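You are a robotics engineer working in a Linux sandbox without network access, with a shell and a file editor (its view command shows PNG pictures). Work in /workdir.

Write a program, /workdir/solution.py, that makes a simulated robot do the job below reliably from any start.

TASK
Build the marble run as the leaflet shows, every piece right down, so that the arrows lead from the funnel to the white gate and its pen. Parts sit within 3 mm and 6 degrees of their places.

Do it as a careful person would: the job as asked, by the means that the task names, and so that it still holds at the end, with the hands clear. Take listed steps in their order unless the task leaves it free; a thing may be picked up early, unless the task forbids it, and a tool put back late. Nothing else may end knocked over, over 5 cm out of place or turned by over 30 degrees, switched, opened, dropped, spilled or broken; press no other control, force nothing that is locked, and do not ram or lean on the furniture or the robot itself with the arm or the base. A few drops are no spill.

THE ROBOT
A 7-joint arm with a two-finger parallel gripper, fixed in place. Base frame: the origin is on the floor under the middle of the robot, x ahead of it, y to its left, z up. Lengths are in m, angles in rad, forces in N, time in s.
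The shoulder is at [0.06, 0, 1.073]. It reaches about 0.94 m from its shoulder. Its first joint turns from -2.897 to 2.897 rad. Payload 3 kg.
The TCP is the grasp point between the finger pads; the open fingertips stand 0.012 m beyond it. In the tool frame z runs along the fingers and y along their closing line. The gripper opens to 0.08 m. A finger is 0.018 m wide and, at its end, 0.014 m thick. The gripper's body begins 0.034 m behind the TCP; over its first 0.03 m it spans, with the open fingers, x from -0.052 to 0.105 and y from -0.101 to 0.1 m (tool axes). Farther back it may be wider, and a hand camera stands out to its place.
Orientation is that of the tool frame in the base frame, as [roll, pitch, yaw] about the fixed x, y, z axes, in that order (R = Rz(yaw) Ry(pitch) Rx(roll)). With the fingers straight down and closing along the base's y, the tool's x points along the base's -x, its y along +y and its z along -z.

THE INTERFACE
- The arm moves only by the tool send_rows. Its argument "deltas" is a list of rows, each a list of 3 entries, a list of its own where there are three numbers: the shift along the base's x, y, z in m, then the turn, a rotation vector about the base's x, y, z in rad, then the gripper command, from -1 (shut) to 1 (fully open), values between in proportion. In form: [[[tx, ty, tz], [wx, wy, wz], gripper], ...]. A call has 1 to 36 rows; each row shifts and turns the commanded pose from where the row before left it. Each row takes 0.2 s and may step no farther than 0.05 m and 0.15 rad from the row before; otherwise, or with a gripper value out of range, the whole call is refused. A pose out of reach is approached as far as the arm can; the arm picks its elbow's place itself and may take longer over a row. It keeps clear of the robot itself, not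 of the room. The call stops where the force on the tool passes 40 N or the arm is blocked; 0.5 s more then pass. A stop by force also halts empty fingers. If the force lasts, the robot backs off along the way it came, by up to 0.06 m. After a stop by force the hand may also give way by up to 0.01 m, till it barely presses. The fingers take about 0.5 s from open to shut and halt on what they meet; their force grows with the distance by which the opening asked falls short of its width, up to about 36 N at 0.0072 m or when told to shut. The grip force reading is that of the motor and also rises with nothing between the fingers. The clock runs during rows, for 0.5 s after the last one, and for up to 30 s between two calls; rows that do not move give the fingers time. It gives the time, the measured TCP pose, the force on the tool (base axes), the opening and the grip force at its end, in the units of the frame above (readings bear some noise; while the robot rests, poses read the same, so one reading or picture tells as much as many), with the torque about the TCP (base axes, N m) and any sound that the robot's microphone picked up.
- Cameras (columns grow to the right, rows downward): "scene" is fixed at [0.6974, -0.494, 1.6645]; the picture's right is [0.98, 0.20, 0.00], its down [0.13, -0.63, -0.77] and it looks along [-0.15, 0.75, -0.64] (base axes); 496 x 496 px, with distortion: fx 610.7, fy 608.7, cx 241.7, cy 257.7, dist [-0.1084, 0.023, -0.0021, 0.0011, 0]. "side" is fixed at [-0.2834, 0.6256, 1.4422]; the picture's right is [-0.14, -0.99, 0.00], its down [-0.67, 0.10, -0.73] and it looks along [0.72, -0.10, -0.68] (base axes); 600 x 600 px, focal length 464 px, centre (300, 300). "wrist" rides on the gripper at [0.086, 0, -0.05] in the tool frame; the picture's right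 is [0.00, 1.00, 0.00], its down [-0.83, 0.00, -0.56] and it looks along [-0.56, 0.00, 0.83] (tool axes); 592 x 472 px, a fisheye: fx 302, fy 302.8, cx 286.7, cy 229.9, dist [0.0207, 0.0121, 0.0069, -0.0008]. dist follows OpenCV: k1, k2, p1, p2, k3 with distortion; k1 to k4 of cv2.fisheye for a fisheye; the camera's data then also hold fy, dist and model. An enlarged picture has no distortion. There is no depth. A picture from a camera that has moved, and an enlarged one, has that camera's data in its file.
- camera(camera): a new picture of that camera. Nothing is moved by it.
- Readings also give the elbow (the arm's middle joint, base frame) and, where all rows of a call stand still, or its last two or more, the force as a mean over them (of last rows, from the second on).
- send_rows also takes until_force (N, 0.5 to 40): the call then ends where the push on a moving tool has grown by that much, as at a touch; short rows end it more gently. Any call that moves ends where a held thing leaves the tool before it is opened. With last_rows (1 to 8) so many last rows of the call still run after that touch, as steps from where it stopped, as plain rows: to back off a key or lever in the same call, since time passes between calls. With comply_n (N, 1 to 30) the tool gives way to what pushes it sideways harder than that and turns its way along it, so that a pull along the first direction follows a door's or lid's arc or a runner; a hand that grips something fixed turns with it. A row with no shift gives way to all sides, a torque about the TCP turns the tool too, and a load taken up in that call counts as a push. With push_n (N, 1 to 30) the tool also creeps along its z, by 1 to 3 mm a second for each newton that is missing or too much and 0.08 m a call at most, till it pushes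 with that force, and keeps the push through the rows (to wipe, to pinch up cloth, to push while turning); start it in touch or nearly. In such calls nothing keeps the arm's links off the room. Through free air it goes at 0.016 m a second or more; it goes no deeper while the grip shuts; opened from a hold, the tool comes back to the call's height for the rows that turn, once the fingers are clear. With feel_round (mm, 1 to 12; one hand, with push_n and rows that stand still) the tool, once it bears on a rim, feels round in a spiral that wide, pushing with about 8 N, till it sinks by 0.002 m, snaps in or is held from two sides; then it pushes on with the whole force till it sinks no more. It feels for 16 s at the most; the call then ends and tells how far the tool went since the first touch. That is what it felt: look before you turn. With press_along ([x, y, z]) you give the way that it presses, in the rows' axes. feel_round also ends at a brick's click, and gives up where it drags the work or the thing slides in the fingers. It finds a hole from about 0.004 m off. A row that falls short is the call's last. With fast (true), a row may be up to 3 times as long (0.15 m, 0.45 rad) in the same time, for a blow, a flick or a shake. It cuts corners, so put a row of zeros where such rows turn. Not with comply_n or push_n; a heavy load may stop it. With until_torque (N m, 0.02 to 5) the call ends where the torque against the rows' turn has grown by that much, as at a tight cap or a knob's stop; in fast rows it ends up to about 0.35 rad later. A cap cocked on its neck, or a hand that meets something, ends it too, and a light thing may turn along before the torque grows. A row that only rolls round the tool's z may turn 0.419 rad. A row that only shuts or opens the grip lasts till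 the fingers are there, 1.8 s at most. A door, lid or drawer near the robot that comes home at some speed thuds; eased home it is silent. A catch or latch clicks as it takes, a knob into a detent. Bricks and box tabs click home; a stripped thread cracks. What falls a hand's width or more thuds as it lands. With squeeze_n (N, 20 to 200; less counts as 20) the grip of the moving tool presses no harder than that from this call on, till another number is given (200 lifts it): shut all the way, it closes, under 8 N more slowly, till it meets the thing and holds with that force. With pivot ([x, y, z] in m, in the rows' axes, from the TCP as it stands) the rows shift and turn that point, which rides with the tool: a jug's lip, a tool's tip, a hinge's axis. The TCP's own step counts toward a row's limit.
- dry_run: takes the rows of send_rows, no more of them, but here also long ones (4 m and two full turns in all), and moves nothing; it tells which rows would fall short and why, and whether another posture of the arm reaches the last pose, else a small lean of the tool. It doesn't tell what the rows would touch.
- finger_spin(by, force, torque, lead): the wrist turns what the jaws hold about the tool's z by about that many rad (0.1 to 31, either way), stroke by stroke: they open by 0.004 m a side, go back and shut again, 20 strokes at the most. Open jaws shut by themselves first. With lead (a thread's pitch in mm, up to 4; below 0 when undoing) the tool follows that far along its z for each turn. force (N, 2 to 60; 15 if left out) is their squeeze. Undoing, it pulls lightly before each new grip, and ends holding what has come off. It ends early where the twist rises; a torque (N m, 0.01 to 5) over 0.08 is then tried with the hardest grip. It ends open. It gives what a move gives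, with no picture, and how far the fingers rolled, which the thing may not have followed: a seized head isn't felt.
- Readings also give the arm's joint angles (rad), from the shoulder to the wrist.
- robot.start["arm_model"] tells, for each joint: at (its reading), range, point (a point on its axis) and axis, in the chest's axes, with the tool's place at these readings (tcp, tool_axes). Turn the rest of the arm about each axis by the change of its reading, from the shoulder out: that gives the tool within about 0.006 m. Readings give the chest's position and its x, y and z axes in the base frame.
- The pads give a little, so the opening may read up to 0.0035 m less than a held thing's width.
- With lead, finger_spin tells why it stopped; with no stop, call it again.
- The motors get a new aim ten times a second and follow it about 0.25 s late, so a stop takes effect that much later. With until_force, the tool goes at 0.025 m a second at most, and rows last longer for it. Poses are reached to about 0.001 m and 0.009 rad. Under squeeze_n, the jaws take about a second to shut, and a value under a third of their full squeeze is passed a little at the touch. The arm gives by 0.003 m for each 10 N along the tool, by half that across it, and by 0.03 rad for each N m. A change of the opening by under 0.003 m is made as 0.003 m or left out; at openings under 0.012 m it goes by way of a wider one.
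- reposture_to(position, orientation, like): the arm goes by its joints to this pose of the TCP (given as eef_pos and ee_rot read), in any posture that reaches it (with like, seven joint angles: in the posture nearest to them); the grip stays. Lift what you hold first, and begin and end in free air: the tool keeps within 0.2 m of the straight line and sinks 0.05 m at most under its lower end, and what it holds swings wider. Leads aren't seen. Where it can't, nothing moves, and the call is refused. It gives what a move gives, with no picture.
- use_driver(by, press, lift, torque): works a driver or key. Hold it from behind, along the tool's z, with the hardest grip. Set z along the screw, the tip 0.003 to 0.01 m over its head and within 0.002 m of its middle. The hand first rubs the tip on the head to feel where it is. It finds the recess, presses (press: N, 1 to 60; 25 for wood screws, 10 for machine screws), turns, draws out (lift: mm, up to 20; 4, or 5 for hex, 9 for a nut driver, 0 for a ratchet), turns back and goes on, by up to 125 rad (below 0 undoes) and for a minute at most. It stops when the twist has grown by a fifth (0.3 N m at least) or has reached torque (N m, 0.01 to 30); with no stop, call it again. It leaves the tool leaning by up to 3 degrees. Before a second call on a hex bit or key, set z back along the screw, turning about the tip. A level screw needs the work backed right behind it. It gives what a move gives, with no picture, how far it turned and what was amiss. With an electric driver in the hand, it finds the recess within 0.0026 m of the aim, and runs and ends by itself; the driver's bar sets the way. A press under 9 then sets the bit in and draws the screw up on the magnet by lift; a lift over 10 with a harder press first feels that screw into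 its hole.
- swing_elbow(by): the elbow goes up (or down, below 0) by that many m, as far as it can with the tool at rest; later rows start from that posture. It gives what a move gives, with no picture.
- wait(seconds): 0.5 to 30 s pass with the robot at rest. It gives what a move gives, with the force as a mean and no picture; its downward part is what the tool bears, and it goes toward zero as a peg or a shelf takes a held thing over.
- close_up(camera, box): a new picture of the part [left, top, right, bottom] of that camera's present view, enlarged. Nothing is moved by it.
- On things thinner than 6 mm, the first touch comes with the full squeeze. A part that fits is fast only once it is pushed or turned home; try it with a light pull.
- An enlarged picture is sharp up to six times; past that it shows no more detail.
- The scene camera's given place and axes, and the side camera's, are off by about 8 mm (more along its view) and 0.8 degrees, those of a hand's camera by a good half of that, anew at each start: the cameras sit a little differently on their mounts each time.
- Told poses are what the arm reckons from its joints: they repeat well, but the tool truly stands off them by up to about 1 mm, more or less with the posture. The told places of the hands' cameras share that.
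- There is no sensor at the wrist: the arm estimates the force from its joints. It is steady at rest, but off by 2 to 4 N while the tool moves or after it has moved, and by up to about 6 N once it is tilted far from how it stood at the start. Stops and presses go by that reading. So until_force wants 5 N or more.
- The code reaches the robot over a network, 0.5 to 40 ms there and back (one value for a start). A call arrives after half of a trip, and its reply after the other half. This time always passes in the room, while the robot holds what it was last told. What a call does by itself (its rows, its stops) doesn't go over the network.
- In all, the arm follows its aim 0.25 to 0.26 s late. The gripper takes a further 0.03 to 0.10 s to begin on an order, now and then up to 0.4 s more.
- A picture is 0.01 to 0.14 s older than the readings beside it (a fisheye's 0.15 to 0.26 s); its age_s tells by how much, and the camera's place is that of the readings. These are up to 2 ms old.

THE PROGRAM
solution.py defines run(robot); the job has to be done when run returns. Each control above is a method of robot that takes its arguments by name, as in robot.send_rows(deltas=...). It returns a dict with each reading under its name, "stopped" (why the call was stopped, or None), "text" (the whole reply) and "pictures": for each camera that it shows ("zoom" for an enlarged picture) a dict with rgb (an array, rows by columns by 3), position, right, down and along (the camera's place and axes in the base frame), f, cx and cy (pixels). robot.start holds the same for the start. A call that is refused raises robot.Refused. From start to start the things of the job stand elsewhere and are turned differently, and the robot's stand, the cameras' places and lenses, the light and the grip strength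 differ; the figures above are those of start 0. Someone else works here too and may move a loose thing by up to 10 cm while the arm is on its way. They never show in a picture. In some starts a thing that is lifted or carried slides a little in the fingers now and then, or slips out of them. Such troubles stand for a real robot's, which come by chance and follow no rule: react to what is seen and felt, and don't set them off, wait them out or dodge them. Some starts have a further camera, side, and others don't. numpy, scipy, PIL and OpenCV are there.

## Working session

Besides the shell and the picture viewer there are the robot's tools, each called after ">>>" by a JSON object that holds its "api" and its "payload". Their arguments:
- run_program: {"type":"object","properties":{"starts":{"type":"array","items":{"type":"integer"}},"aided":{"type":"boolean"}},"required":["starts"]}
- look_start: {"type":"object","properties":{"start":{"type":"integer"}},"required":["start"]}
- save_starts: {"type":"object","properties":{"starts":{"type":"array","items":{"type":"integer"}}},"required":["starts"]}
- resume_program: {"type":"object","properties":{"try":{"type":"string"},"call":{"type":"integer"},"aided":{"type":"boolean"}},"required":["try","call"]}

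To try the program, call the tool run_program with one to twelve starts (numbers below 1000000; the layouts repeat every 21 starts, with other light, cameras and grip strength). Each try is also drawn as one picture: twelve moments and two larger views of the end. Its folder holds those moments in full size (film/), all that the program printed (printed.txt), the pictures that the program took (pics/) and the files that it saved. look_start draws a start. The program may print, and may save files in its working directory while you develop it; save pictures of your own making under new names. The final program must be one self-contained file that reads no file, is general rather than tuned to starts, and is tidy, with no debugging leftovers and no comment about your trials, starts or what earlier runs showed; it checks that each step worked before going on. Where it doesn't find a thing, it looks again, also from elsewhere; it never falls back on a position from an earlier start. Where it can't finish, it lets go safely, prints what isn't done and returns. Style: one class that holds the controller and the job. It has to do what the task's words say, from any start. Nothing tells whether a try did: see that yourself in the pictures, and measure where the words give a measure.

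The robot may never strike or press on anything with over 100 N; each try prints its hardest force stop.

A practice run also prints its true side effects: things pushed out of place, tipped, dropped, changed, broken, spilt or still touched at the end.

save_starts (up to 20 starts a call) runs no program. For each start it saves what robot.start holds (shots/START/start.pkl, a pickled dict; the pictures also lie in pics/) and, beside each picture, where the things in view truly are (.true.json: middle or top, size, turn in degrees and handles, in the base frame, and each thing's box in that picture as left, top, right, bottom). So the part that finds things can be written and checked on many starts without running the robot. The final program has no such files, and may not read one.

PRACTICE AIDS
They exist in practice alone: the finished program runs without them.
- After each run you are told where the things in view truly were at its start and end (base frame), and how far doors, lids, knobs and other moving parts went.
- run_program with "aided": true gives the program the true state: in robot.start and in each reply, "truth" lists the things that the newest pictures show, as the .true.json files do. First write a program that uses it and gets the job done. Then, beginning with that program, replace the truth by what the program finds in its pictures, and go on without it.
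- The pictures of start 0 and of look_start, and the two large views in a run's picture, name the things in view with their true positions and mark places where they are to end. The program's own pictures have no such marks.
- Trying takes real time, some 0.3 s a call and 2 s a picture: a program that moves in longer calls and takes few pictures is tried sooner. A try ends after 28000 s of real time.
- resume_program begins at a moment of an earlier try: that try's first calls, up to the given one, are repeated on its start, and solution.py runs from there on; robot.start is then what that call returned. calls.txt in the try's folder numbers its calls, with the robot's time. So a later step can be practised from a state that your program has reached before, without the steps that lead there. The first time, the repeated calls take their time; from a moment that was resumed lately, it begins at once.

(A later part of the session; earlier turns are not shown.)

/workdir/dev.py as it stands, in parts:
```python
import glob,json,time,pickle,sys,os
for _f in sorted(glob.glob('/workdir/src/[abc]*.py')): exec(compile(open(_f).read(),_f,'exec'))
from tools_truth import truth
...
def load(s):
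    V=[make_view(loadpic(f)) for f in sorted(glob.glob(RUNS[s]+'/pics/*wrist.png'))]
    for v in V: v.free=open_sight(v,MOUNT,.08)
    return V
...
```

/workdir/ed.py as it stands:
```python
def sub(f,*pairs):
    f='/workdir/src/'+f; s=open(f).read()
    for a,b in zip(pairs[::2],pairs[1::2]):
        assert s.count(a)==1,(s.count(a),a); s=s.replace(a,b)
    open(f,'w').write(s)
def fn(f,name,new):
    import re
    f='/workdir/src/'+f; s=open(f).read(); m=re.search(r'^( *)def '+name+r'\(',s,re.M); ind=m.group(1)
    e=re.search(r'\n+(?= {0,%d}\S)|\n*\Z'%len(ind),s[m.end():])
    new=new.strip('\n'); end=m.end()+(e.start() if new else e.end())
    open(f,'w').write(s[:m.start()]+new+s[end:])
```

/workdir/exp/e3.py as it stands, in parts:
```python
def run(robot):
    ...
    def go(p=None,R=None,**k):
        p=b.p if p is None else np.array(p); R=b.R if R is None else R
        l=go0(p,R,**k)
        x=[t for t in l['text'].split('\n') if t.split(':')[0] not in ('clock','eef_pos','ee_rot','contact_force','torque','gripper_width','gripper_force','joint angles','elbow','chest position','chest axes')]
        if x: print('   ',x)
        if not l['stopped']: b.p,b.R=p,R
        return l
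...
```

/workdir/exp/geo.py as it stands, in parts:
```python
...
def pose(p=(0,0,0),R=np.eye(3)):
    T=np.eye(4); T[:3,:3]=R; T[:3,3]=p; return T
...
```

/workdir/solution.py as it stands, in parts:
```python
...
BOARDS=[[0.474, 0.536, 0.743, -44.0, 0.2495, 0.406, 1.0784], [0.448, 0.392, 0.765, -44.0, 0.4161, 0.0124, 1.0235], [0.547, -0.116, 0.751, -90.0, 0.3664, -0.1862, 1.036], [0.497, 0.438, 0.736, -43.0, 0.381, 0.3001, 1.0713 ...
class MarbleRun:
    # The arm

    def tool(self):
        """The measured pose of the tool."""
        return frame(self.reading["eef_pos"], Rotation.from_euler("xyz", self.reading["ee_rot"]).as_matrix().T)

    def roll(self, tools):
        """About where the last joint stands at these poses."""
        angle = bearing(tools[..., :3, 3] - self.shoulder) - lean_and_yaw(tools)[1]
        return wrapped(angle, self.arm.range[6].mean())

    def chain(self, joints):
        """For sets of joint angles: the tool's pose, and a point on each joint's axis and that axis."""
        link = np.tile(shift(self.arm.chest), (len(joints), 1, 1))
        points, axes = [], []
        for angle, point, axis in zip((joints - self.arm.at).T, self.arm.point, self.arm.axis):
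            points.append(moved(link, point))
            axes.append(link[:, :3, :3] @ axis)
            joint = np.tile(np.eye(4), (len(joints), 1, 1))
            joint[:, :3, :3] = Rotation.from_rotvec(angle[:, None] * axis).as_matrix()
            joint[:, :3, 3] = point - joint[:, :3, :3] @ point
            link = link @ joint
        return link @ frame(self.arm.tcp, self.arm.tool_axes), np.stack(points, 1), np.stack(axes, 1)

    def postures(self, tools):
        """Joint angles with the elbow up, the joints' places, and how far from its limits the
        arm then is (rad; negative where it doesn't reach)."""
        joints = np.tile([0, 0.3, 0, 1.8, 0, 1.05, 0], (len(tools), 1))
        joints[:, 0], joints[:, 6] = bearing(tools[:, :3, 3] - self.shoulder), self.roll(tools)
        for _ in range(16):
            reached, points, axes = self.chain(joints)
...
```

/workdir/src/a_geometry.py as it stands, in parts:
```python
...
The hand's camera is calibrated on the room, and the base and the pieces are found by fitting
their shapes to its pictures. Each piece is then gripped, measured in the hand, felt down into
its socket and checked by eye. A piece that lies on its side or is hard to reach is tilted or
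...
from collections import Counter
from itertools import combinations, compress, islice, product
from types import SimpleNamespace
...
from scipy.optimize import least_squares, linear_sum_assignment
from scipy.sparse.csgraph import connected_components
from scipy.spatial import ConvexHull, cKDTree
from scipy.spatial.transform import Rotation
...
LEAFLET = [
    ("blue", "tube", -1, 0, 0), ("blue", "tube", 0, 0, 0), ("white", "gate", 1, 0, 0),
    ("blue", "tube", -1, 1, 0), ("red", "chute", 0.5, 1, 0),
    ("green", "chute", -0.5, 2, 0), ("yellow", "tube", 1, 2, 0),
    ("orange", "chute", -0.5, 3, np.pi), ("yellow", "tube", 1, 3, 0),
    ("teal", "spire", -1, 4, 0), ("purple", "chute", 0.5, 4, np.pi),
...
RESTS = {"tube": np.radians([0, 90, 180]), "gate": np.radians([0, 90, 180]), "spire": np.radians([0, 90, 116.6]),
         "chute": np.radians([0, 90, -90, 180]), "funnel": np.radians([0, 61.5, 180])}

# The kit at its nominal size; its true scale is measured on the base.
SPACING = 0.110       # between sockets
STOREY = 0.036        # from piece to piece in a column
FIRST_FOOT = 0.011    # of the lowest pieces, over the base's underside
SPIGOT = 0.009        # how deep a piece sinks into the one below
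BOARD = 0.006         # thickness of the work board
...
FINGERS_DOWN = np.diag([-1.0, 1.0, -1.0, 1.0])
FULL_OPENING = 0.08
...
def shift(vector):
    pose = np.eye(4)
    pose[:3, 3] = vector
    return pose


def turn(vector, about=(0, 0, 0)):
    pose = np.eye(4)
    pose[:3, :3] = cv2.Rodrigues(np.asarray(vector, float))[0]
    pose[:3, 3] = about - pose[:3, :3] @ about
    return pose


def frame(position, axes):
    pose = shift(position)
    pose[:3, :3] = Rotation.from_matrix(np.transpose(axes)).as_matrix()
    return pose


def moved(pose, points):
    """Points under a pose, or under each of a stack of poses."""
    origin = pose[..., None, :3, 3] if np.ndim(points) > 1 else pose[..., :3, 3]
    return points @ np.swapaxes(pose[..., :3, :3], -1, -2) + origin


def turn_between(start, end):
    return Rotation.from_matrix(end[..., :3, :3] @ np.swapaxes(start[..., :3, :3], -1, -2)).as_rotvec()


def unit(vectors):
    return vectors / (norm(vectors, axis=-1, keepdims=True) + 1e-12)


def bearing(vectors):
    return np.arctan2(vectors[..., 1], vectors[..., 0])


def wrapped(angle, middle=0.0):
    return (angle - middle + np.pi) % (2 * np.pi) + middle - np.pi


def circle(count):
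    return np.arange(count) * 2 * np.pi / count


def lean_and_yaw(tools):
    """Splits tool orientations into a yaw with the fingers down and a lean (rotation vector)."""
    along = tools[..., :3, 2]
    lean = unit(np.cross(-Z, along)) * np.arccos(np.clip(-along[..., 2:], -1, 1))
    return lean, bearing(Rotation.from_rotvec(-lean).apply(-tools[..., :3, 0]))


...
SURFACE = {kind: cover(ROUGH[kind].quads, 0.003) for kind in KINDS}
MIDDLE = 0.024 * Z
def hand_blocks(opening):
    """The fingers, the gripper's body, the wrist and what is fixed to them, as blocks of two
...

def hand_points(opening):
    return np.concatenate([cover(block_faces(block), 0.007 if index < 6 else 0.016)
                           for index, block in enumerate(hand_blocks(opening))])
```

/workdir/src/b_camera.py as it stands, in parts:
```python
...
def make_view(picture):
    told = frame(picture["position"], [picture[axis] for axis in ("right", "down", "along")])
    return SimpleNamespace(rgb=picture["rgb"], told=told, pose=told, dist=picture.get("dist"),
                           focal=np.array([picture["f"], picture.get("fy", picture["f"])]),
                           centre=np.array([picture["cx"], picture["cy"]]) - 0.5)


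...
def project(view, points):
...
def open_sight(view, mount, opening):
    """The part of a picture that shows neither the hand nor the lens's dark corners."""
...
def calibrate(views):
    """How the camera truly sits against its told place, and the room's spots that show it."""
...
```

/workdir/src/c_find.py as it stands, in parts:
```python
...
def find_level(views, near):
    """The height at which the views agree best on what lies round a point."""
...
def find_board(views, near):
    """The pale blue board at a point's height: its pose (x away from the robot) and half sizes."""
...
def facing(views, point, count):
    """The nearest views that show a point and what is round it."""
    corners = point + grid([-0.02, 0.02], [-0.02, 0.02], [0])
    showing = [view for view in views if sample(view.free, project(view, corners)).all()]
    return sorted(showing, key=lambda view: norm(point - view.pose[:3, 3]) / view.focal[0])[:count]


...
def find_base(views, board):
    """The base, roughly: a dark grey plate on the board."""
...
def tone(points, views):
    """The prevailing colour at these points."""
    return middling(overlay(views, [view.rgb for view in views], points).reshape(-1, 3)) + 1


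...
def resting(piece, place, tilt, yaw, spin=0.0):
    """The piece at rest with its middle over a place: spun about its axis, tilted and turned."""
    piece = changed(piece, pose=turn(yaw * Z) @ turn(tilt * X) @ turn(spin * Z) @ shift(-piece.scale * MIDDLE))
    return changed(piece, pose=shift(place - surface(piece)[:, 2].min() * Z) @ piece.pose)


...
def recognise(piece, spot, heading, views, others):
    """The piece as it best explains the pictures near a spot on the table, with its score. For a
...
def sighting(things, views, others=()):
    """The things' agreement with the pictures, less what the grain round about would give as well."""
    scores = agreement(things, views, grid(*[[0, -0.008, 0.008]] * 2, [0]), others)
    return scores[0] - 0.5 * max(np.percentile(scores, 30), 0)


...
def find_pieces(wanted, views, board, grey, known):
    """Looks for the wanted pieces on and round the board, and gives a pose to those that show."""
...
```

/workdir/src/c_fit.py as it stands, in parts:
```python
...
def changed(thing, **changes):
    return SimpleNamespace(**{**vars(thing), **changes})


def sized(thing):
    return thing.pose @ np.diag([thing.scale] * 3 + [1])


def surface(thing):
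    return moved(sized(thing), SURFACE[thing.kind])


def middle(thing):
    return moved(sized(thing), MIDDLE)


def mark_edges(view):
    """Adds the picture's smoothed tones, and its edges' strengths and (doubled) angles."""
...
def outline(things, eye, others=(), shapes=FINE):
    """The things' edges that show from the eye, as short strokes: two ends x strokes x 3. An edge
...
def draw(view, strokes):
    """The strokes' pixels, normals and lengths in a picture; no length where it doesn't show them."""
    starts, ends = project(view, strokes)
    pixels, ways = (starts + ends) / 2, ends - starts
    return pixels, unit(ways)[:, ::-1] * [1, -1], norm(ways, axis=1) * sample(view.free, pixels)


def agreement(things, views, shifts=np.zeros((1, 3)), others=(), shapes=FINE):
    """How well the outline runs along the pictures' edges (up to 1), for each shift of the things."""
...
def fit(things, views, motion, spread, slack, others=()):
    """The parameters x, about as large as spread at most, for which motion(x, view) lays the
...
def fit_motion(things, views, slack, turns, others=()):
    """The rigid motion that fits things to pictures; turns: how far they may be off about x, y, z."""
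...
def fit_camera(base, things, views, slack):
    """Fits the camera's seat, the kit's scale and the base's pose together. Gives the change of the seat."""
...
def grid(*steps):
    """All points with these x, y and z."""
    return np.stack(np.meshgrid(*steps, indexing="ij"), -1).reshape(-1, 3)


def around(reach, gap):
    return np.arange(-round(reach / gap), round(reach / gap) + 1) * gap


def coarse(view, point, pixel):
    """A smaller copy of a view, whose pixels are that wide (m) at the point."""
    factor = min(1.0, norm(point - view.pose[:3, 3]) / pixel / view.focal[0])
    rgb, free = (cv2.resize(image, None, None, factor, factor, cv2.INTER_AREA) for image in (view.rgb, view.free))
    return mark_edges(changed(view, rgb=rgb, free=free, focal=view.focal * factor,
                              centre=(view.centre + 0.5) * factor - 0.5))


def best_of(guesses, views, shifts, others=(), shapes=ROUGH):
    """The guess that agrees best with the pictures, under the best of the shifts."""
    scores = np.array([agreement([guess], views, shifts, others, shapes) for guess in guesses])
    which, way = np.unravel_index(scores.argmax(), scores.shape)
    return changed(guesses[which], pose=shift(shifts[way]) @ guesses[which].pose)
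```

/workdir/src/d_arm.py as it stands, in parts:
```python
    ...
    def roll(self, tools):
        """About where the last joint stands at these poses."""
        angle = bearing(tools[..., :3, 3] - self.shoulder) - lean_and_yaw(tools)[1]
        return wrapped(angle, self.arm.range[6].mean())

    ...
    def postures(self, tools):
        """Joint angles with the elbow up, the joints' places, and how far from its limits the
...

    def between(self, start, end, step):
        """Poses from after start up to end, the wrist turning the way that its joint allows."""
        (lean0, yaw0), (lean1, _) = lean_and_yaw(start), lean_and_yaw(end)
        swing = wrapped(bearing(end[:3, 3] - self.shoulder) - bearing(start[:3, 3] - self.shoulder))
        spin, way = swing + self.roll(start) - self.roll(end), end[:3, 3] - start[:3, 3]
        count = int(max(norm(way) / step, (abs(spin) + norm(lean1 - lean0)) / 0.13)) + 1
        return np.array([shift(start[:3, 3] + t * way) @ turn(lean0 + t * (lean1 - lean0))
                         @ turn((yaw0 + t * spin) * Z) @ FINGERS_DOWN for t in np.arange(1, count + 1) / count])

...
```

```bash
cd /workdir && cat > src/c_hold.py <<'E'


def find_clutter(spots, board):
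    """Points on the tall things behind the board, with the leaflet's whole sheet and a margin."""
    spots = moved(inv(board.pose), spots)
    spots = spots[(spots > (board.half[0], -0.75, 0.02)).all(1) & (spots < (0.6, 0.75, 0.35)).all(1)]
    spots = spots[cKDTree(spots).query_ball_point(spots, 0.03, return_length=True) > 4]
    points = (spots[spots[:, 2] > 0.055, None] + grid(*[around(0.01, 0.005)] * 2, [0])).reshape(-1, 3)
    if len(spots) > 20:
        terms = np.c_[spots[:, 1:], np.ones(len(spots))]
        triples = np.random.default_rng(0).integers(len(spots), size=(300, 3))
        planes = np.linalg.pinv(terms[triples]) @ spots[triples, :1]
        on = max(abs((terms @ planes)[..., 0] - spots[:, 0]) < 0.005, key=np.sum)
        plane = np.linalg.pinv(terms[on]) @ spots[on, 0]
        sheet = grid(np.arange(spots[on, 1].min() - 0.08, spots[on, 1].max() + 0.08, 0.003), np.arange(0, 0.3, 0.003), [1])
        points = np.concatenate([points[points[:, 0] < points[:, 1:] @ plane[:2] + plane[2] - 0.02],
                                 points[(points[:, 1] < sheet[0, 0]) | (points[:, 1] > sheet[-1, 0])],
                                 np.c_[sheet @ plane, sheet[:, :2]]])
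    return moved(board.pose, points)


# Holding a piece. A hold is the tool's pose in the piece's frame.

def spin_of(piece):
    """How far a lying piece is spun about its axis, as resting() takes it."""
    return 0.0 if piece.kind == "chute" else np.pi / 2 - bearing(piece.pose[2, :3])


def all_holds(piece):
    """The holds that come from above with the fingers about level, their widths and their flaws."""
    ways = np.array([turn((spin - spin_of(piece)) * Z) @ FINGERS_DOWN @ turn(tilt * Y)
                     for spin, tilt in product(circle(24), circle(72))])
    tools = piece.pose @ ways
    ways = ways[(tools[:, 2, 2] < -0.4) & (abs(tools[:, 2, 1]) < 0.4)]
    grips = list(product(GRIPS[piece.kind], ((0.003, 0), (0.007, 0.6))))
    holds = [shift(piece.scale * np.array([x, 0, z]) / 1000) @ ways @ shift(-on_pad * Z)
             for (x, z, _, _), (on_pad, _) in grips]
    facts = [(piece.scale * width / 1000, flaw + more) for (_, _, width, flaw), (_, more) in grips]
    return np.concatenate(holds), *np.repeat(facts, len(ways), 0).T


def fits_hand(piece, holds, width):
    """With which holds only the pads touch the piece."""
    points, fits = moved(inv(holds), piece.scale * SURFACE[piece.kind][::5]), np.ones(len(holds), bool)
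    for block in hand_blocks(width + 0.007):
        low, high = block.min((0, 1)) - 0.003, block.max((0, 1)) + 0.003
        fits &= ~((points > low) & (points < high)).all(2).any(1)
    return fits


class Setback(Exception):
    """A step didn't go as planned."""
E
python - <<'E'
from ed import *
sub('a_geometry.py','''
# The kit at its''','''
# Where the pads may meet a piece: x, z and width in mm, and how much worse that is than the best.
TUBE_GRIPS = [(0, 33, 32, 0), (0, 39, 32, 0.3), (0, 44, 32, 0.9), (0, 17, 32, 1)]
GRIPS = {"tube": TUBE_GRIPS, "gate": TUBE_GRIPS,
         "spire": [(0, 19.5, 32, 0), (0, 22.5, 32, 0.3)], "funnel": [(0, 38, 58, 0), (0, 42, 58, 0.5)],
         "chute": [(0, 21, 24, 0), (-18, 22, 24, 0.5), (18, 20, 24, 0.5),
                   (-55, 35, 32, 2), (55, 35, 32, 2), (-55, 45, 32, 3), (55, 43, 32, 2.5)]}

# The kit at its''','''SEEN =''','''PLAY = 0.012          # by which the open fingers are wider than the piece
CELL = 0.002          # of the map of heights
SEEN =''','def hand_points','@lru_cache\ndef hand_points','from itertools','from functools import lru_cache\nfrom itertools','from scipy.sparse.csgraph import connected_components\n','','ConvexHull, cKDTree','cKDTree')
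s=open('src/d_arm.py').read()
s='''

class MarbleRun:
    def __init__(self, robot):
        self.robot, self.reading = robot, robot.start
        self.arm = SimpleNamespace(**{name: np.array(value) for name, value in robot.start["arm_model"].items()})
        self.arm.chest = np.array(robot.start["chest position"])
        self.shoulder = self.arm.chest + self.arm.point[0]
        self.opening = FULL_OPENING
        self.mount = inv(self.tool()) @ make_view(robot.start["pictures"]["wrist"]).told
        self.seat = np.eye(4)    # how the camera truly sits on that mount
        self.board = self.base = self.grey = None
        self.pieces = [SimpleNamespace(colour=colour, kind=kind, pose=None, scale=1.0, step=None, tries=0)
                       for colour, kind, *_ in LEAFLET]
        self.held = self.hold = None
        self.random = np.random.default_rng(0)

        # Until it is seen, the work is taken to be where the fixed camera looks, well below the hand.
        scene, level = make_view(robot.start["pictures"]["scene"]).pose, self.tool()[2, 3] - 0.3
        aim = scene[:3, 3] + scene[:3, 2] * (level - scene[2, 3]) / scene[2, 2]
        self.centre = np.r_[self.shoulder[:2] + 0.55 * unit((aim - self.shoulder)[:2]), level]
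        self.ground = np.full((800, 800), level + 0.25, np.float32)

'''+s[:s.index('    def between')]+'''    def between(self, start, end):
        """Poses from start to end, round the shoulder, the wrist turning the way that its joint allows."""
        swing = wrapped(bearing(end[:3, 3] - self.shoulder) - bearing(start[:3, 3] - self.shoulder))
        ahead = turn(-swing * Z, self.shoulder) @ end
        (lean, yaw), spin = lean_and_yaw(start), self.roll(start) - self.roll(end)
        tip, way = lean_and_yaw(ahead)[0] - lean, (ahead - start)[:3, 3]
        count = max(norm((end - start)[:3, 3]) / 0.03, (abs(spin + swing) + norm(tip)) / 0.13)
        return np.array([turn(t * swing * Z, self.shoulder) @ shift(start[:3, 3] + t * way) @ turn(lean + t * tip)
                         @ turn((yaw + t * spin) * Z) @ FINGERS_DOWN for t in np.linspace(0, 1, int(count) + 2)])

    def follow(self, poses, step=0.035, **options):
        """Moves through the poses and tells whether the tool got to the last one."""
        rows, grip = [], float(2 * self.opening / FULL_OPENING - 1)
        for start, end in zip([self.tool(), *poses], poses):
            way, twist = end[:3, 3] - start[:3, 3], turn_between(start, end)
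            count = int(max(norm(way) / step, norm(twist) / 0.145)) + 1
            rows += [[(way / count).tolist(), (twist / count).tolist(), grip]] * count
        for first in range(0, len(rows), 36):
            self.reading = self.robot.send_rows(deltas=rows[first:first + 36], **options)
            self.check_grip()
            if self.reading["stopped"] or "out of reach" in self.reading["text"]:
                return False
        return True

    def settle(self, pose):
        """Goes to a pose nearby and takes up what the arm falls short of it."""
        for _ in range(4):
            if not self.follow([pose], 0.015):
                raise Setback("the arm was held up")
            if norm((self.tool() - pose)[:2, 3]) < 0.0003 and norm(turn_between(self.tool(), pose)) < 0.005:
                return

    def lower(self, pose):
        """Goes gently toward a pose till it touches something, and tells how far above it that was."""
        self.follow([pose], 0.004, until_force=8)
        return self.tool()[2, 3] - pose[2, 3]

    def way_to(self, goal):
        """Poses that lead to the goal over everything in between."""
        path, body = self.between(self.tool(), goal), hand_points(round(self.reading["gripper_width"], 2))
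        if self.held:
            body = np.concatenate([body, moved(inv(self.hold), self.held.scale * SURFACE[self.held.kind])])
        relief = np.maximum(self.relief(self.held, 0.014), self.ground.min() + 0.055)
        needed = path[:, 2, 3] + np.maximum(0.012 - self.headroom(relief, moved(path, body)), 0)
        needed = np.maximum(needed, path[:, 2, 3] - self.headroom(relief, self.links(path, self.postures(path)[1])))
        needed = ndimage.maximum_filter1d(needed, 3)
        path[:, 2, 3] = np.minimum(np.maximum.accumulate(needed), np.maximum.accumulate(needed[::-1])[::-1])
        return np.array([*path, goal])

    def travel(self, goal):
        if not self.follow(self.way_to(goal)):
            raise Setback("the arm was held up on its way")

    def grip(self, opening):
        self.opening = min(opening, FULL_OPENING)
        still = [[0, 0, 0], [0, 0, 0], float(2 * self.opening / FULL_OPENING - 1)]
        self.reading = self.robot.send_rows(deltas=[still] * 3)

    def check_grip(self):
        if self.held and self.reading["gripper_width"] < 0.008:
            piece, self.held = self.held, None
            piece.pose = None
            raise Setback(f"the {piece.colour} {piece.kind} isn't in the hand")

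    # Keeping clear

    def things(self, without=None):
        """The base and the pieces whose places are known."""
        return [thing for thing in (self.base, *self.pieces) if thing and thing.pose is not None and thing is not without]

    def cells(self, points):
        index = np.clip((points[..., :2] - self.centre[:2]) / CELL + len(self.ground) / 2, 0, len(self.ground) - 1)
        return index[..., 0].astype(int), index[..., 1].astype(int)

    def relief(self, without, gap):
        """The map of heights, with all but one of the things on it, and everything widened by a gap."""
        heights = self.ground.copy()
        for points in map(surface, self.things(without)):
            np.maximum.at(heights, self.cells(points), points[:, 2])
        return cv2.dilate(heights, cv2.getStructuringElement(cv2.MORPH_ELLIPSE, (2 * round(gap / CELL) + 1,) * 2))

    def headroom(self, relief, points):
        return (points[..., 2] - relief[self.cells(points)]).min(-1)

    def links(self, tools, joints):
        """Points round the wrist and the forearm."""
        ball = unit(grid([-1, 0, 1], [-1, 0, 1], [-1, 0]))
        spheres = [(moved(tools, -0.14 * Z), 0.055), (joints[:, 6], 0.075)]
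        spheres += [(joints[:, 5] + t * (joints[:, 3] - joints[:, 5]), 0.085) for t in (0, 0.15, 0.3, 0.5, 0.7)]
        return np.concatenate([centres[:, None] + radius * ball for centres, radius in spheres], 1)

    def strain(self, tools, opening, reliefs):
        """How awkward these poses of the tool are, given a tight and a roomy map of heights;
        infinite where something is in the way or the arm doesn't reach."""
        (tight, roomy), hand = reliefs, hand_points(round(min(opening, FULL_OPENING), 3))
        strain, left = np.full(len(tools), np.inf), np.flatnonzero(tools[:, 2, 2] < 0)
        left = left[self.headroom(tight, moved(tools[left], hand[::23])) > 0]
        for some in np.split(left, range(300, len(left), 300)) if len(left) else ():
            _, joints, spare = self.postures(tools[some])
            points = moved(tools[some], hand) - np.where(hand[:, 2:] > -0.03, 0.001, 0.004) * Z
            points = np.concatenate([points, self.links(tools[some], joints)], 1)
            cost = (2 * norm(lean_and_yaw(tools[some])[0], axis=1) ** 2 + 5 * abs(tools[some, 2, 1])
                    + 4 * np.maximum(0.4 - spare, 0) + (self.headroom(roomy, points) < 0))
            strain[some] = np.where((spare > 0.08) & (self.headroom(tight, points) > 0), cost, np.inf)
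        return strain

    def reliefs(self, without):
        return self.relief(without, 0.004), self.relief(without, 0.014)
'''
open('src/d_arm.py','w').write(s)
E
cat > src/e_look.py <<'E'

    # Looking

    def picture(self, point=None, half=0.09):
        """A view from the hand; given a point, an enlarged one of that much (m) to each side of it."""
        if point is None:
            view = make_view(self.robot.camera(camera="wrist")["pictures"]["wrist"])
        else:
            lens = changed(make_view(self.robot.start["pictures"]["wrist"]), pose=self.tool() @ self.mount @ self.seat)
            radius = int(min(lens.focal[0] * np.arctan2(half, norm(point - lens.pose[:3, 3])), 170))
            spot = np.clip(project(lens, point).astype(int), radius, np.array(lens.rgb.shape[1::-1]) - radius - 1)
            box = np.r_[spot - radius, spot + radius].tolist()
            view = make_view(self.robot.close_up(camera="wrist", box=box)["pictures"]["zoom"])
        view.pose = view.told @ self.seat
        view.free = open_sight(view, self.mount @ self.seat, self.reading["gripper_width"])
        return mark_edges(view)

    def aim_camera(self, point, yaw, tilt, distance):
        """Points the camera at a point, as nearly as it can with the hand turned and tilted so."""
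        across, tools, flaws = np.cross(unit((point - self.shoulder) * (1, 1, 0)), Z), [], []
        for more, lean, far in product(wrapped(circle(24)), (-0.4, -0.2, 0, 0.2, 0.4, 0.6), (1, 1.25, 1.55)):
            tool = turn(lean * across) @ turn((yaw + more) * Z) @ FINGERS_DOWN @ turn(tilt * Y)
            tools.append(shift(point - moved(tool @ self.mount, far * distance * Z)) @ tool)
            flaws.append(2 * abs(more) + 3 * abs(lean) + 3 * far)
        relief = self.relief(None, 0.024) + 0.02
        flaws += self.strain(np.array(tools), FULL_OPENING, (relief, relief))
        if np.isinf(flaws.min()):
            raise Setback("there is no place to look from")
        self.travel(tools[flaws.argmin()])

    def glance(self, point, yaw, tilt, distance):
        self.aim_camera(point, yaw, tilt, distance)
        return self.picture()

    def sweep(self, twist=0.0):
        """Views along the board's far side and back along its near side."""
        yaw, stations = bearing(self.board.pose[:3, 0]) + twist, np.linspace(-1.1, 1.1, 4) * self.board.half[1]
        return ([self.glance(moved(self.board.pose, 0.11 * X + y * Y), yaw + 2.7 + 1.5 * y, 0.5, 0.33) for y in stations]
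                + [self.glance(moved(self.board.pose, -0.05 * X - y * Y), yaw, 0.25, 0.34) for y in stations])

    def reseat(self, seat, views):
        self.seat = seat
        for view in views:
            view.pose = view.told @ seat

    def map_room(self, spots):
        cells = np.dstack([*(np.indices(self.ground.shape) + 0.5 - len(self.ground) / 2) * CELL, 0 * self.ground])
        on_board = (abs(moved(inv(self.board.pose), cells + self.centre)[..., :2]) < self.board.half).all(2)
        self.ground = np.float32(self.board.pose[2, 3] - BOARD * ~on_board)
        clutter = find_clutter(spots, self.board)
        np.maximum.at(self.ground, self.cells(clutter), clutter[:, 2])

    def survey(self, twist):
        """Calibrates the camera and finds the board, what stands round it, the base and the pieces."""
        yaw, near = bearing(self.centre - self.shoulder) + twist, self.centre
        views = [self.glance(near, yaw + more, tilt, distance)
                 for more, tilt, distance in ((0, 0, 0.5), (-1.3, 0.55, 0.45), (1.3, 0.55, 0.45), (2.9, 0.55, 0.45))]
        for swept in (False, True):
            views += self.sweep(twist) if swept else []
            seat, spots = calibrate(views)
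            self.reseat(seat if swept else self.seat, views)
            self.board = find_board(views, np.r_[near[:2], find_level(views, near)])
            near = self.board.pose[:3, 3]
            self.map_room(spots)
        base = find_base(views, self.board)
        self.reseat(self.seat @ fit_camera(base, [], views, 0.005), views)
        if sighting([base], views) < SEEN:
            raise Setback("the base wasn't found")
        views += [self.glance(base.pose[:3, 3], yaw + more, tilt, 0.22)
                  for more, tilt in ((-1.4, 0), (0, -0.1), (0.7, 0.55), (1.5, 0), (3.0, 0.1))]
        for slack in (0.003, 0.0015):
            self.reseat(self.seat @ fit_camera(base, [], views, slack), views)
        self.base, self.grey = base, tone(surface(base), views)
        self.board = find_board(views, np.r_[near[:2], base.pose[2, 3]])
        self.map_room(spots)
        for piece in self.pieces:
            piece.scale = base.scale
        find_pieces(self.pieces, views, self.board, self.grey, [base])

    def built(self):
        return sorted((piece for piece in self.pieces if piece.step is not None), key=lambda piece: piece.step)

    def track_run(self, views, slack):
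        """Follows the base, which may slide, with all that is built on it; tells whether it shows."""
        run = [self.base, *self.built()]
        loose = [piece for piece in self.things(self.base) if piece.step is None]
        motion = fit_motion(run, views, slack, (0.002, 0.002, 0.03), loose)
        if sighting([changed(thing, pose=motion @ thing.pose) for thing in run], views, loose) < 0.25:
            return False
        for thing in run:
            thing.pose = motion @ thing.pose
        return True

    def review(self):
        """Looks over the whole table for what has moved or is missing."""
        views = self.sweep(self.random.uniform(-0.5, 0.5))
        if not self.track_run(views, 0.004):
            motion = find_base(views, self.board).pose @ inv(self.base.pose)
            for thing in (self.base, *self.built()):
                thing.pose = motion @ thing.pose
            if not self.track_run(views, 0.006):
                raise Setback("the base wasn't found")
        for piece in self.things(self.base):
            found = refit(piece, facing(views, middle(piece), 5), self.things(piece), 0.002)
            if found.score < SEEN and not self.is_loaded(piece):
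                piece.pose = piece.step = None
        find_pieces([piece for piece in self.pieces if piece.pose is None], views, self.board, self.grey, self.things())

    def study(self, piece):
        """Whole and enlarged views of a piece from two sides, showing its arrow or window if they can."""
        point = middle(piece)
        outward = bearing(point - self.shoulder) + 0.6
        yaw = bearing(piece.pose[:3, 1]) if piece.kind in ("gate", "chute") else outward
        if piece.kind == "chute" and np.cos(yaw - outward) < 0:
            yaw += np.pi
        whole, enlarged = [], []
        for more in (-0.6, 0.6):
            self.aim_camera(point, yaw + more, -0.1, 0.24)
            whole.append(self.picture())
            enlarged.append(self.picture(point))
        return whole, enlarged

    def inspect(self, piece, neighbours):
        """Measures a loose piece and makes sure, if asked to, that its neighbours haven't moved."""
        (whole, enlarged), others = self.study(piece), self.things(piece)
        spot = np.r_[middle(piece)[:2], self.board.pose[2, 3] - BOARD]
        same, anew = refit(piece, enlarged, others), recognise(piece, spot, bearing(piece.pose[:3, 0]), enlarged, others)
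        found = anew if anew.score > same.score + 0.02 else same
        if found.score < SEEN:
            piece.pose = None
            raise Setback(f"the {piece.colour} {piece.kind} isn't where it was")
        piece.pose = refit(found, enlarged, others, 0.001).pose
        for other in others if neighbours else ():
            if norm(middle(other) - middle(piece)) < 0.25 and len(facing(whole, middle(other), 2)) == 2:
                if agreement([other], whole, grid(*[around(0.002, 0.002)] * 3), self.things(other)).max() < 0.25:
                    raise Setback("something has been moved")

    def measure_hold(self, view):
        """Finds how the piece sits in the hand, also after it has slid."""
        piece, tool, others = self.held, self.tool(), self.things(self.held)
        piece.pose = tool @ inv(self.hold)
        guesses = [changed(piece, pose=tool @ shift(slide) @ turn(tilt * Y) @ inv(self.hold))
                   for slide in around(0.01, 0.005)[:, None] * unit(self.mount[:3, 3]) for tilt in around(0.48, 0.06)]
        slides = around(0.012, 0.001)[:, None] * unit(np.cross(tool[:3, 1], (tool - view.pose)[:3, 3]))
        same = refit(piece, [view], others, 0.0015)
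        slid = refit(best_of(guesses, [coarse(view, tool[:3, 3], 0.0008)], slides), [view], others, 0.0015)
        found = refit(slid if slid.score > same.score + 0.03 else same, [view], others, 0.0007)
        if found.score < 0.2:
            raise Setback(f"the {piece.colour} {piece.kind} sits oddly in the hand")
        piece.pose, self.hold = found.pose, inv(found.pose) @ tool
E
cat > src/f_job.py <<'E'

    # Planning

    def place_of(self, step):
        """The pose that the leaflet gives the piece of a step."""
        _, _, along, storey, yaw = LEAFLET[step]
        place = self.base.scale * np.array([SPACING * along, 0, FIRST_FOOT + STOREY * storey])
        return shift(self.base.pose[:3, 3]) @ turn(bearing(self.base.pose[:3, 0]) * Z) @ shift(place) @ turn(yaw * Z)

    def is_loaded(self, piece):
        """Whether another piece is built on this one."""
        return piece.step is not None and any(
            other.step > piece.step and set(columns(other.step)) & set(columns(piece.step)) for other in self.built())

    def parking(self, piece, tilt, reliefs):
        """Poses for setting a piece down on free parts of the board (yaws x spots), and which fit."""
        half = self.board.half - 0.03
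        spots = moved(self.board.pose, grid(around(half[0], 0.01), around(half[1], 0.01), [0]))
        room = cKDTree(np.concatenate([surface(thing)[:, :2] for thing in self.things(piece)])).query(spots[:, :2])[0]
        room -= 0.3 * np.maximum(abs(norm((spots - self.shoulder)[:, :2], axis=1) - 0.55) - 0.08, 0)
        chosen = []
        for _ in range(6):
            chosen.append(spots[room.argmax()])
            room[norm(spots - chosen[-1], axis=1) < 0.06] = -1
        poses = np.array([[resting(piece, spot, tilt, yaw, spin_of(piece)).pose for spot in chosen] for yaw in circle(16)])
        under = reliefs[1][self.cells(moved(poses, piece.scale * SURFACE[piece.kind][::5]))]
        return poses, (abs(under - self.board.pose[2, 3]) < 0.001).all(2)

    def first_move(self, piece, pose, stops, goals, easy, reliefs):
        """The hold, its width and the target of the first move that takes a piece from a pose to
        one of the goals, setting it down at these tilts on the way. In an easy insertion the
        fingers point down and have a good hold."""
        there = changed(piece, pose=pose)
        holds, widths, flaws = all_holds(there)
        if stops:
            targets, fitting = self.parking(piece, stops[0], reliefs)
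        else:
            targets, fitting = goals[:, None], np.ones((len(goals), 1), bool)
            flaws[easy & ((holds[:, 2, 2] > -0.93) | (flaws >= 2))] = np.inf
        flaws += min(piece.tries, 2) * self.random.uniform(0, 0.4, len(holds))
        costs = np.full((*fitting.shape, len(holds)), np.inf)
        for width in set(widths):
            level = (targets[0, 0] @ holds)[:, 2]
            some = np.flatnonzero((widths == width) & np.isfinite(flaws) & (level[:, 2] < 0) & (abs(level[:, 1]) < 0.4))
            for place in (pose, targets[0, 0]):
                corners = moved(place @ holds[some], hand_blocks(width + PLAY).reshape(-1, 3))
                some = some[corners[..., 2].min(1) > self.ground.min()]
            picks = flaws[some] + self.strain(pose @ holds[some], width + PLAY, reliefs)
            best = np.argsort(picks + 2 * np.arccos(-level[some, 2].clip(-1)) ** 2)[:min(np.isfinite(picks).sum(), 600)]
            best = best[fits_hand(piece, holds[some[best]], width)][:40 if stops else 120]
            puts = self.strain((targets[:, :, None] @ holds[some[best]]).reshape(-1, 4, 4), width + PLAY, reliefs)
            costs[..., some[best]] = picks[best] + puts.reshape(*fitting.shape, len(best))
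        costs[~fitting] = np.inf
        for yaw in np.argsort(costs.min((1, 2)))[:4 if stops == [0] else None]:
            spot, hold = np.unravel_index(costs[yaw].argmin(), costs[yaw].shape)
            if np.isfinite(costs[yaw, spot, hold]) and (
                    not stops or goals is None or self.first_move(piece, targets[yaw, spot], stops[1:], goals, easy, reliefs)):
                return SimpleNamespace(hold=holds[hold], width=widths[hold], target=targets[yaw, spot], final=not stops)
        return None

    def plan(self, piece, step):
        """The first move on the simplest way that brings a piece to its place."""
        spins = [0] if piece.kind in ("gate", "chute") else circle(24)
        goals, reliefs = np.array([self.place_of(step) @ turn(spin * Z) for spin in spins]), self.reliefs(piece)
        lying = max(RESTS[piece.kind][1:], key=lambda tilt: resting(piece, Z, tilt, 0, spin_of(piece)).pose[2, :3]
                    @ piece.pose[2, :3] - 2 * (tilt > 3))
        for stops, easy in (([], True), ([0], True), ([], False), ([lying, 0], True), ([lying], False), ([0], False)):
            move = self.first_move(piece, piece.pose, stops, goals, easy, reliefs)
            if move:
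                return move
        return None

    # Handling

    def above(self, tool, height):
        """The pose from which the open fingers come down round a piece."""
        return shift(height * unit(Z - tool[2, 1] * tool[:3, 1])) @ tool

    def pick(self, piece, move):
        self.grip(move.width + PLAY)
        self.travel(self.above(piece.pose @ move.hold, 0.055))
        found = refit(piece, [self.picture(middle(piece))], self.things(piece), 0.001)
        if found.score < 0.2:
            raise Setback(f"the {piece.colour} {piece.kind} isn't where it was")
        self.settle(self.above(piece.pose @ move.hold, 0.04))
        if self.lower(piece.pose @ move.hold) > 0.003:
            raise Setback("the fingers met something on their way down")
        self.grip(0)
        self.held, self.hold = piece, inv(piece.pose) @ self.tool()
        if abs(self.reading["gripper_width"] + 0.001 - move.width) > 0.004:
            self.release(move.width)
            raise Setback(f"the fingers missed the {piece.colour} {piece.kind}")
        self.follow([self.above(self.tool(), 0.03)], 0.01)

    def release(self, width):
        self.held.pose, self.held = self.tool() @ inv(self.hold), None
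        self.grip(width + PLAY)
        self.follow([self.above(self.tool(), 0.045)], 0.015)

    def tool_for(self, target):
        """The tool's pose that puts the held piece at a target, if there is room for it."""
        tool = target @ self.hold
        if np.isinf(self.strain(shift(0.003 * Z) @ tool[None], self.reading["gripper_width"], self.reliefs(self.held))[0]):
            raise Setback(f"the {self.held.colour} {self.held.kind} has slid too far in the hand")
        return tool

    def set_down(self, target, measure=True):
        self.travel(shift(0.05 * Z) @ target @ self.hold)
        if measure:
            self.measure_hold(self.picture(self.tool()[:3, 3], 0.06))
        tool = self.tool_for(target)
        self.settle(shift(0.012 * Z) @ tool)
        self.lower(shift(-0.004 * Z) @ tool)
        self.release(self.reading["gripper_width"])

    def socket_pose(self, step, spin, view):
        """Where a step's piece goes: into the sockets as the view shows them, and as near to its
        ideal place as their play allows."""
        ideal, sockets = self.place_of(step), []
        for column in columns(step):
            below = [piece for piece in self.built() if column in columns(piece.step)]
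            socket = moved(sized(self.base), SPACING * column * X) * (1, 1, 0) + ideal[2, 3] * Z
            if below:
                found = refit(below[-1], [view], self.things(below[-1]), 0.001)
                if found.score < 0.15:
                    raise Setback(f"the {found.colour} {found.kind} isn't where it was built in")
                socket = moved(found.pose @ inv(self.place_of(found.step)), socket)
            sockets.append(socket)
        middle_socket = np.mean(sockets, 0)
        yaw = wrapped(bearing(sockets[-1] - sockets[0]) - bearing(self.base.pose[:3, 0])) if sockets[1:] else 0
        off = (ideal[:3, 3] - middle_socket) * (1, 1, 0)
        place = middle_socket + unit(off) * min(norm(off), 0.0005)
        return shift(place - ideal[:3, 3]) @ ideal @ turn((yaw + spin) * Z)

    def insert(self, step, target):
        """Feels the held piece down into its sockets and lets go of it."""
        spin = bearing((inv(self.place_of(step)) @ target)[:3, 0])
        for side in (0.04, -0.04, 0.025):
            stations = np.array([shift(0.03 * Z) @ target @ self.hold @ shift(y * Y) for y in (side, -side, 0)])
            strain = self.strain(stations, self.reading["gripper_width"], self.reliefs(self.held))
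            self.travel(stations[np.argmin(strain + (0, 1, 3))])
            view = self.picture((self.tool()[:3, 3] + target[:3, 3]) / 2, 0.08)
            self.measure_hold(view)
            if not self.track_run([self.picture()], 0.002):
                raise Setback("the base isn't where it was")
            target = self.socket_pose(step, spin, view)
            self.follow([shift(0.03 * Z) @ self.tool_for(target), shift(0.018 * Z) @ target @ self.hold], 0.015)
            self.measure_hold(self.picture(self.tool()[:3, 3], 0.06))
            self.settle(shift((SPIGOT + 0.004) * Z) @ self.tool_for(target))
            if self.lower(shift(-0.003 * Z) @ target @ self.hold) < 0.003:
                self.release(self.reading["gripper_width"])
                return
            self.follow([shift(0.025 * Z) @ self.tool()], 0.01)
        raise Setback(f"the {self.held.colour} {self.held.kind} didn't go in")

    def is_seated(self, piece, step):
        """Whether a piece is right down at its place and turned as the leaflet shows."""
        off = inv(self.place_of(step)) @ piece.pose
        way, angles = moved(off, MIDDLE) - MIDDLE, turn_between(np.eye(4), off)
        angle = norm(angles) if piece.kind in ("gate", "chute") else norm(off[:3, 2] - Z)
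        return norm(way) < 0.0027 and angle < 0.08

    def confirm(self, piece, step):
        """Counts a step as done if its piece is seen to be seated."""
        whole, enlarged = self.study(piece)
        if not self.track_run(whole, 0.003):
            raise Setback("the base isn't where it was")
        found = refit(piece, enlarged, self.things(piece))
        if found.score < SEEN:
            raise Setback(f"the {piece.colour} {piece.kind} isn't where it was put")
        piece.pose = refit(found, enlarged, self.things(piece), 0.001).pose
        if self.is_seated(piece, step):
            piece.step = step

    # The job

    def advance(self, step, just_reviewed):
        """Brings a piece for this step to its place, or one move nearer to it."""
        colour, kind = LEAFLET[step][:2]
        place = self.place_of(step)[:3, 3]
        piece = min((piece for piece in self.things(self.base) if piece.colour == colour and piece.step is None),
                    key=lambda piece: (norm(middle(piece) - place) > 0.04, piece.tries // 4,
                                       norm(middle(piece) - place) - piece.pose[2, 2]))
        piece.tries += 1
        self.inspect(piece, not just_reviewed)
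        move = self.plan(piece, step)
        if not move:
            raise Setback(f"there is no way to take the {colour} {kind}")
        self.pick(piece, move)
        if move.final:
            self.insert(step, move.target)
            self.confirm(piece, step)
        else:
            self.set_down(move.target)

    def free_hand(self):
        """Draws the hand up and sets down what it holds."""
        self.follow([self.above(self.tool(), 0.05)], 0.015)
        if self.held:
            reliefs = self.reliefs(self.held)
            targets = np.concatenate([poses[fitting] for poses, fitting in
                                      (self.parking(self.held, tilt, reliefs) for tilt in RESTS[self.held.kind])])
            strain = self.strain(targets @ self.hold, self.reading["gripper_width"] + PLAY, reliefs)
            self.set_down(targets[strain.argmin()], measure=False)

    def build(self):
        setbacks, upset = 0, False
        for _ in range(60):
            try:
                if upset:
                    self.free_hand()
                if not self.base:
                    self.survey(0.3 * setbacks)
                elif upset:
                    self.review()
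                reviewed, upset = upset, False
                if len(self.built()) == len(LEAFLET):
                    break
                if any(piece.pose is None for piece in self.pieces):
                    raise Setback("not all pieces were found")
                self.advance(len(self.built()), reviewed)
            except Setback as setback:
                print(f"Setback: {setback}.")
                setbacks, upset = setbacks + 1, True
                if setbacks > 10:
                    break
        for colour, kind, _, storey, _ in LEAFLET[len(self.built()):]:
            print(f"Not done: the {colour} {kind} of storey {storey + 1}.")


def run(robot):
    MarbleRun(robot).build()
E
python - <<'E'
from ed import *
sub('c_hold.py','class Setback','''def columns(step):
    """The columns that the piece of a step stands in."""
    return sorted({np.floor(LEAFLET[step][2]), np.ceil(LEAFLET[step][2])})


class Setback''')
E
cat > exp/devlog.py <<'E'


import time, pickle, traceback, functools
LOG=open('log.txt','w',buffering=1); T0=time.time(); ME=[None]; PICS=[0]
def L(*a): print(f'[{time.time()-T0:.0f}]',*a,file=LOG)
def mm(v): return '('+' '.join(f'{x*1e3:.1f}' for x in np.ravel(v))+')'
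def dg(v): return '('+' '.join(f'{np.degrees(x):.1f}' for x in np.ravel(v))+')'
def diff(a,b): return mm(moved(b,MIDDLE)-moved(a,MIDDLE))+dg(turn_between(a,b))
def dshow(v,things,others):
    u,n,sh=draw(v,outline(things,v.pose[:3,3],others)); im=np.ascontiguousarray(v.rgb[...,::-1])
    for p in u[sh>0]: cv2.circle(im,tuple((p*8).round().astype(int).tolist()),7,(0,255,0),-1,cv2.LINE_AA,3)
    return im
_refit=refit
def refit(piece,views,others,slack=.003):
    r=_refit(piece,views,others,slack); who=traceback.extract_stack(limit=2)[0].name
    if who in ('inspect','measure_hold','pick','socket_pose','confirm','review','check_run'):
        L('   refit',who,piece.colour,f'{r.score:.2f}',diff(piece.pose,r.pose),[getattr(v,'n',0) for v in views])
        if who!='review':
            for v in views: cv2.imwrite(f'v{v.n:03d}.jpg',dshow(v,[r],others))
    return r
def wrap(name,after):
    f=getattr(MarbleRun,name)
    def g(self,*a,**k):
        b=self.base.pose if self.base else None
        r=f(self,*a,**k); self.was=b; after(self,r,*a); return r
    setattr(MarbleRun,name,g)
def _pic(s,r,*a):
    PICS[0]+=1; r.n=PICS[0]
    pickle.dump((changed(r,tones=0,strength=0,angles=0,free=0,rgb=cv2.imencode('.jpg',r.rgb,[1,97,7,0x111111])[1]),s.reading['gripper_width'],s.tool(),s.base,s.pieces,s.held,s.hold),open('views.pkl','ab'))
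wrap('picture',_pic)
def _fol(s,r,poses,*a):
    q=np.array(s.reading['joint angles']); d=q-s.postures(s.tool()[None])[0][0]
    if not r or abs(d).max()>.7: L('   follow',r,str(s.reading['stopped'] or (not r and s.reading['text']))[:110].replace('\n',' '),'short',mm((poses[-1]-s.tool())[:3,3]),'q',q.round(1).tolist(),'F',s.reading['contact_force'])
wrap('follow',_fol)
wrap('lower',lambda s,r,p:L('  lower',mm(r),'xy',mm((s.tool()-p)[:2,3])))
wrap('grip',lambda s,r,o:o or L('  grip',s.reading['gripper_width'],s.reading['gripper_force']))
wrap('track_run',lambda s,r,v,*a:L('  track',r,diff(s.was,s.base.pose),f'{sighting([s.base,*s.built()],v):.2f}'))
wrap('is_seated',lambda s,r,p,k:L('  seated',k,p.colour,r,diff(s.place_of(k),p.pose)))
def state(s): pickle.dump({k:v for k,v in vars(s).items() if k not in('robot','reading')}|{'reading':{k:v for k,v in s.reading.items() if k!='pictures'}},open(f'state{PICS[0]:03d}.pkl','wb'))
def _plan(s,m,p,k):
    if not m: state(s); return L('PLAN none',k,p.colour)
    L('PLAN',k,p.colour,p.kind,mm(middle(p)),f'tilt {np.degrees(np.arccos(p.pose[2,2].clip(-1,1))):.0f}','final' if m.final else 'park'+mm(m.target[:3,3]),'hold',mm(m.hold[:3,3]),'leans',dg([norm(lean_and_yaw(x@m.hold)[0]) for x in (p.pose,m.target)]),'clock',s.reading['clock'])
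wrap('plan',_plan)
def _sur(s,r,*a):
    state(s); L('SURVEY seat',mm(s.seat[:3,3]),mm(turn_between(np.eye(4),s.seat)),'scale',round(s.base.scale,4),'base',mm(moved(sized(s.base),np.array([0,-.0275,.01]))),dg(bearing(s.base.pose[:3,0])),'missing',[p.colour for p in s.pieces if p.pose is None])
wrap('survey',_sur); wrap('review',_sur)
def _si(self,*a): Exception.__init__(self,*a); L('SETBACK',*a,'pic',PICS[0],[f.name for f in traceback.extract_stack(limit=9) if f.name not in('g','_si')])
Setback.__init__=_si
def run(robot):
    s=MarbleRun(robot)
    try: s.build()
    except BaseException: L(traceback.format_exc()); raise
    finally: state(s); L('END',len(s.built()),'clock',s.reading['clock'])
E
cat > build.sh <<'E'
cd /workdir; cat src/a_geometry.py src/b_camera.py src/c_fit.py src/c_find.py src/c_hold.py src/d_arm.py src/e_look.py src/f_job.py > solution.py
[ "$1" = dev ] && cat exp/devlog.py >> solution.py; python -m py_compile solution.py; rm -rf __pycache__
E
sed -i "s#src/\[abc\]\*.py#src/*.py#" dev.py
cat > exp/p1.py <<'E'
# offline planning on the surveyed layouts
exec(open('/workdir/dev.py').read())
R=pickle.load(open('/tmp/base.pkl','rb')); W=pickle.load(open('/tmp/pieces.pkl','rb'))
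def one(s):
    st=pickle.load(open(f'/workdir/shots/{s}/start.pkl','rb')); m=MarbleRun(SimpleNamespace(start=st)); m.reading=dict(st)
    M,P,m.board,m.base=R[s]; m.pieces=W[s]; m.map_room(P); out=[]
    for p in m.pieces: p.step=None; p.tries=0
    def travel(g):
        sp=m.postures(m.way_to(g))[2].min()
        if sp<0: out.append(f'!way{sp:.2f}')
        m.reading.update(eef_pos=g[:3,3],ee_rot=Rotation.from_matrix(g[:3,:3]).as_euler('xyz'))
    m.travel=travel; m.picture=lambda *a:None; t0=time.time(); m.sweep()
    for k in range(13):
        place=m.place_of(k)[:3,3]
        p=min((p for p in m.pieces if p.colour==LEAFLET[k][0] and p.step is None),key=lambda p:norm(middle(p)-place)-p.pose[2,2])
        for n in range(4):
            m.study(p); t=time.time(); mv=m.plan(p,k); t=time.time()-t
            if not mv: out.append(f'{p.colour} NONE {t:.0f}s;'); break
            le=[round(np.degrees(norm(lean_and_yaw(x@mv.hold)[0])*np.sign((x@mv.hold)[2,0]))) for x in (p.pose,mv.target)]
            if not mv.final or max(np.abs(le))>12: out.append(f"{p.colour}{'' if mv.final else ' park%.0f'%np.degrees(np.arccos(mv.target[2,2]))} {le} {(mv.hold[[0,2],3]*1e3).round().astype(int)} {t:.0f}s;")
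            m.reading['gripper_width']=mv.width; travel(shift(.04*Z)@p.pose@mv.hold); m.held,m.hold=p,mv.hold; travel(shift(.04*Z)@mv.target@mv.hold); m.held=None
            p.pose=mv.target
            if mv.final: break
        p.pose=m.place_of(k); p.step=k; m.study(p)
    print(s,f'{time.time()-t0:.0f}s',*out,flush=True)
from multiprocessing import Pool
Pool(2).map(one,[int(a) for a in sys.argv[1:]] or sorted(W),1)
E
export OMP_NUM_THREADS=1 OPENBLAS_NUM_THREADS=1; sh build.sh dev; timeout 570 python exp/p1.py
```

```text
Traceback (most recent call last):
  File "/workdir/exp/p1.py", line 2, in <module>
    exec(open('/workdir/dev.py').read())
    ~~~~^^^^^^^^^^^^^^^^^^^^^^^^^^^^^^^^
  File "<string>", line 2, in <module>
  File "/workdir/src/e_look.py", line 4
    def picture(self, point=None, half=0.09):
IndentationError: unexpected indent
```

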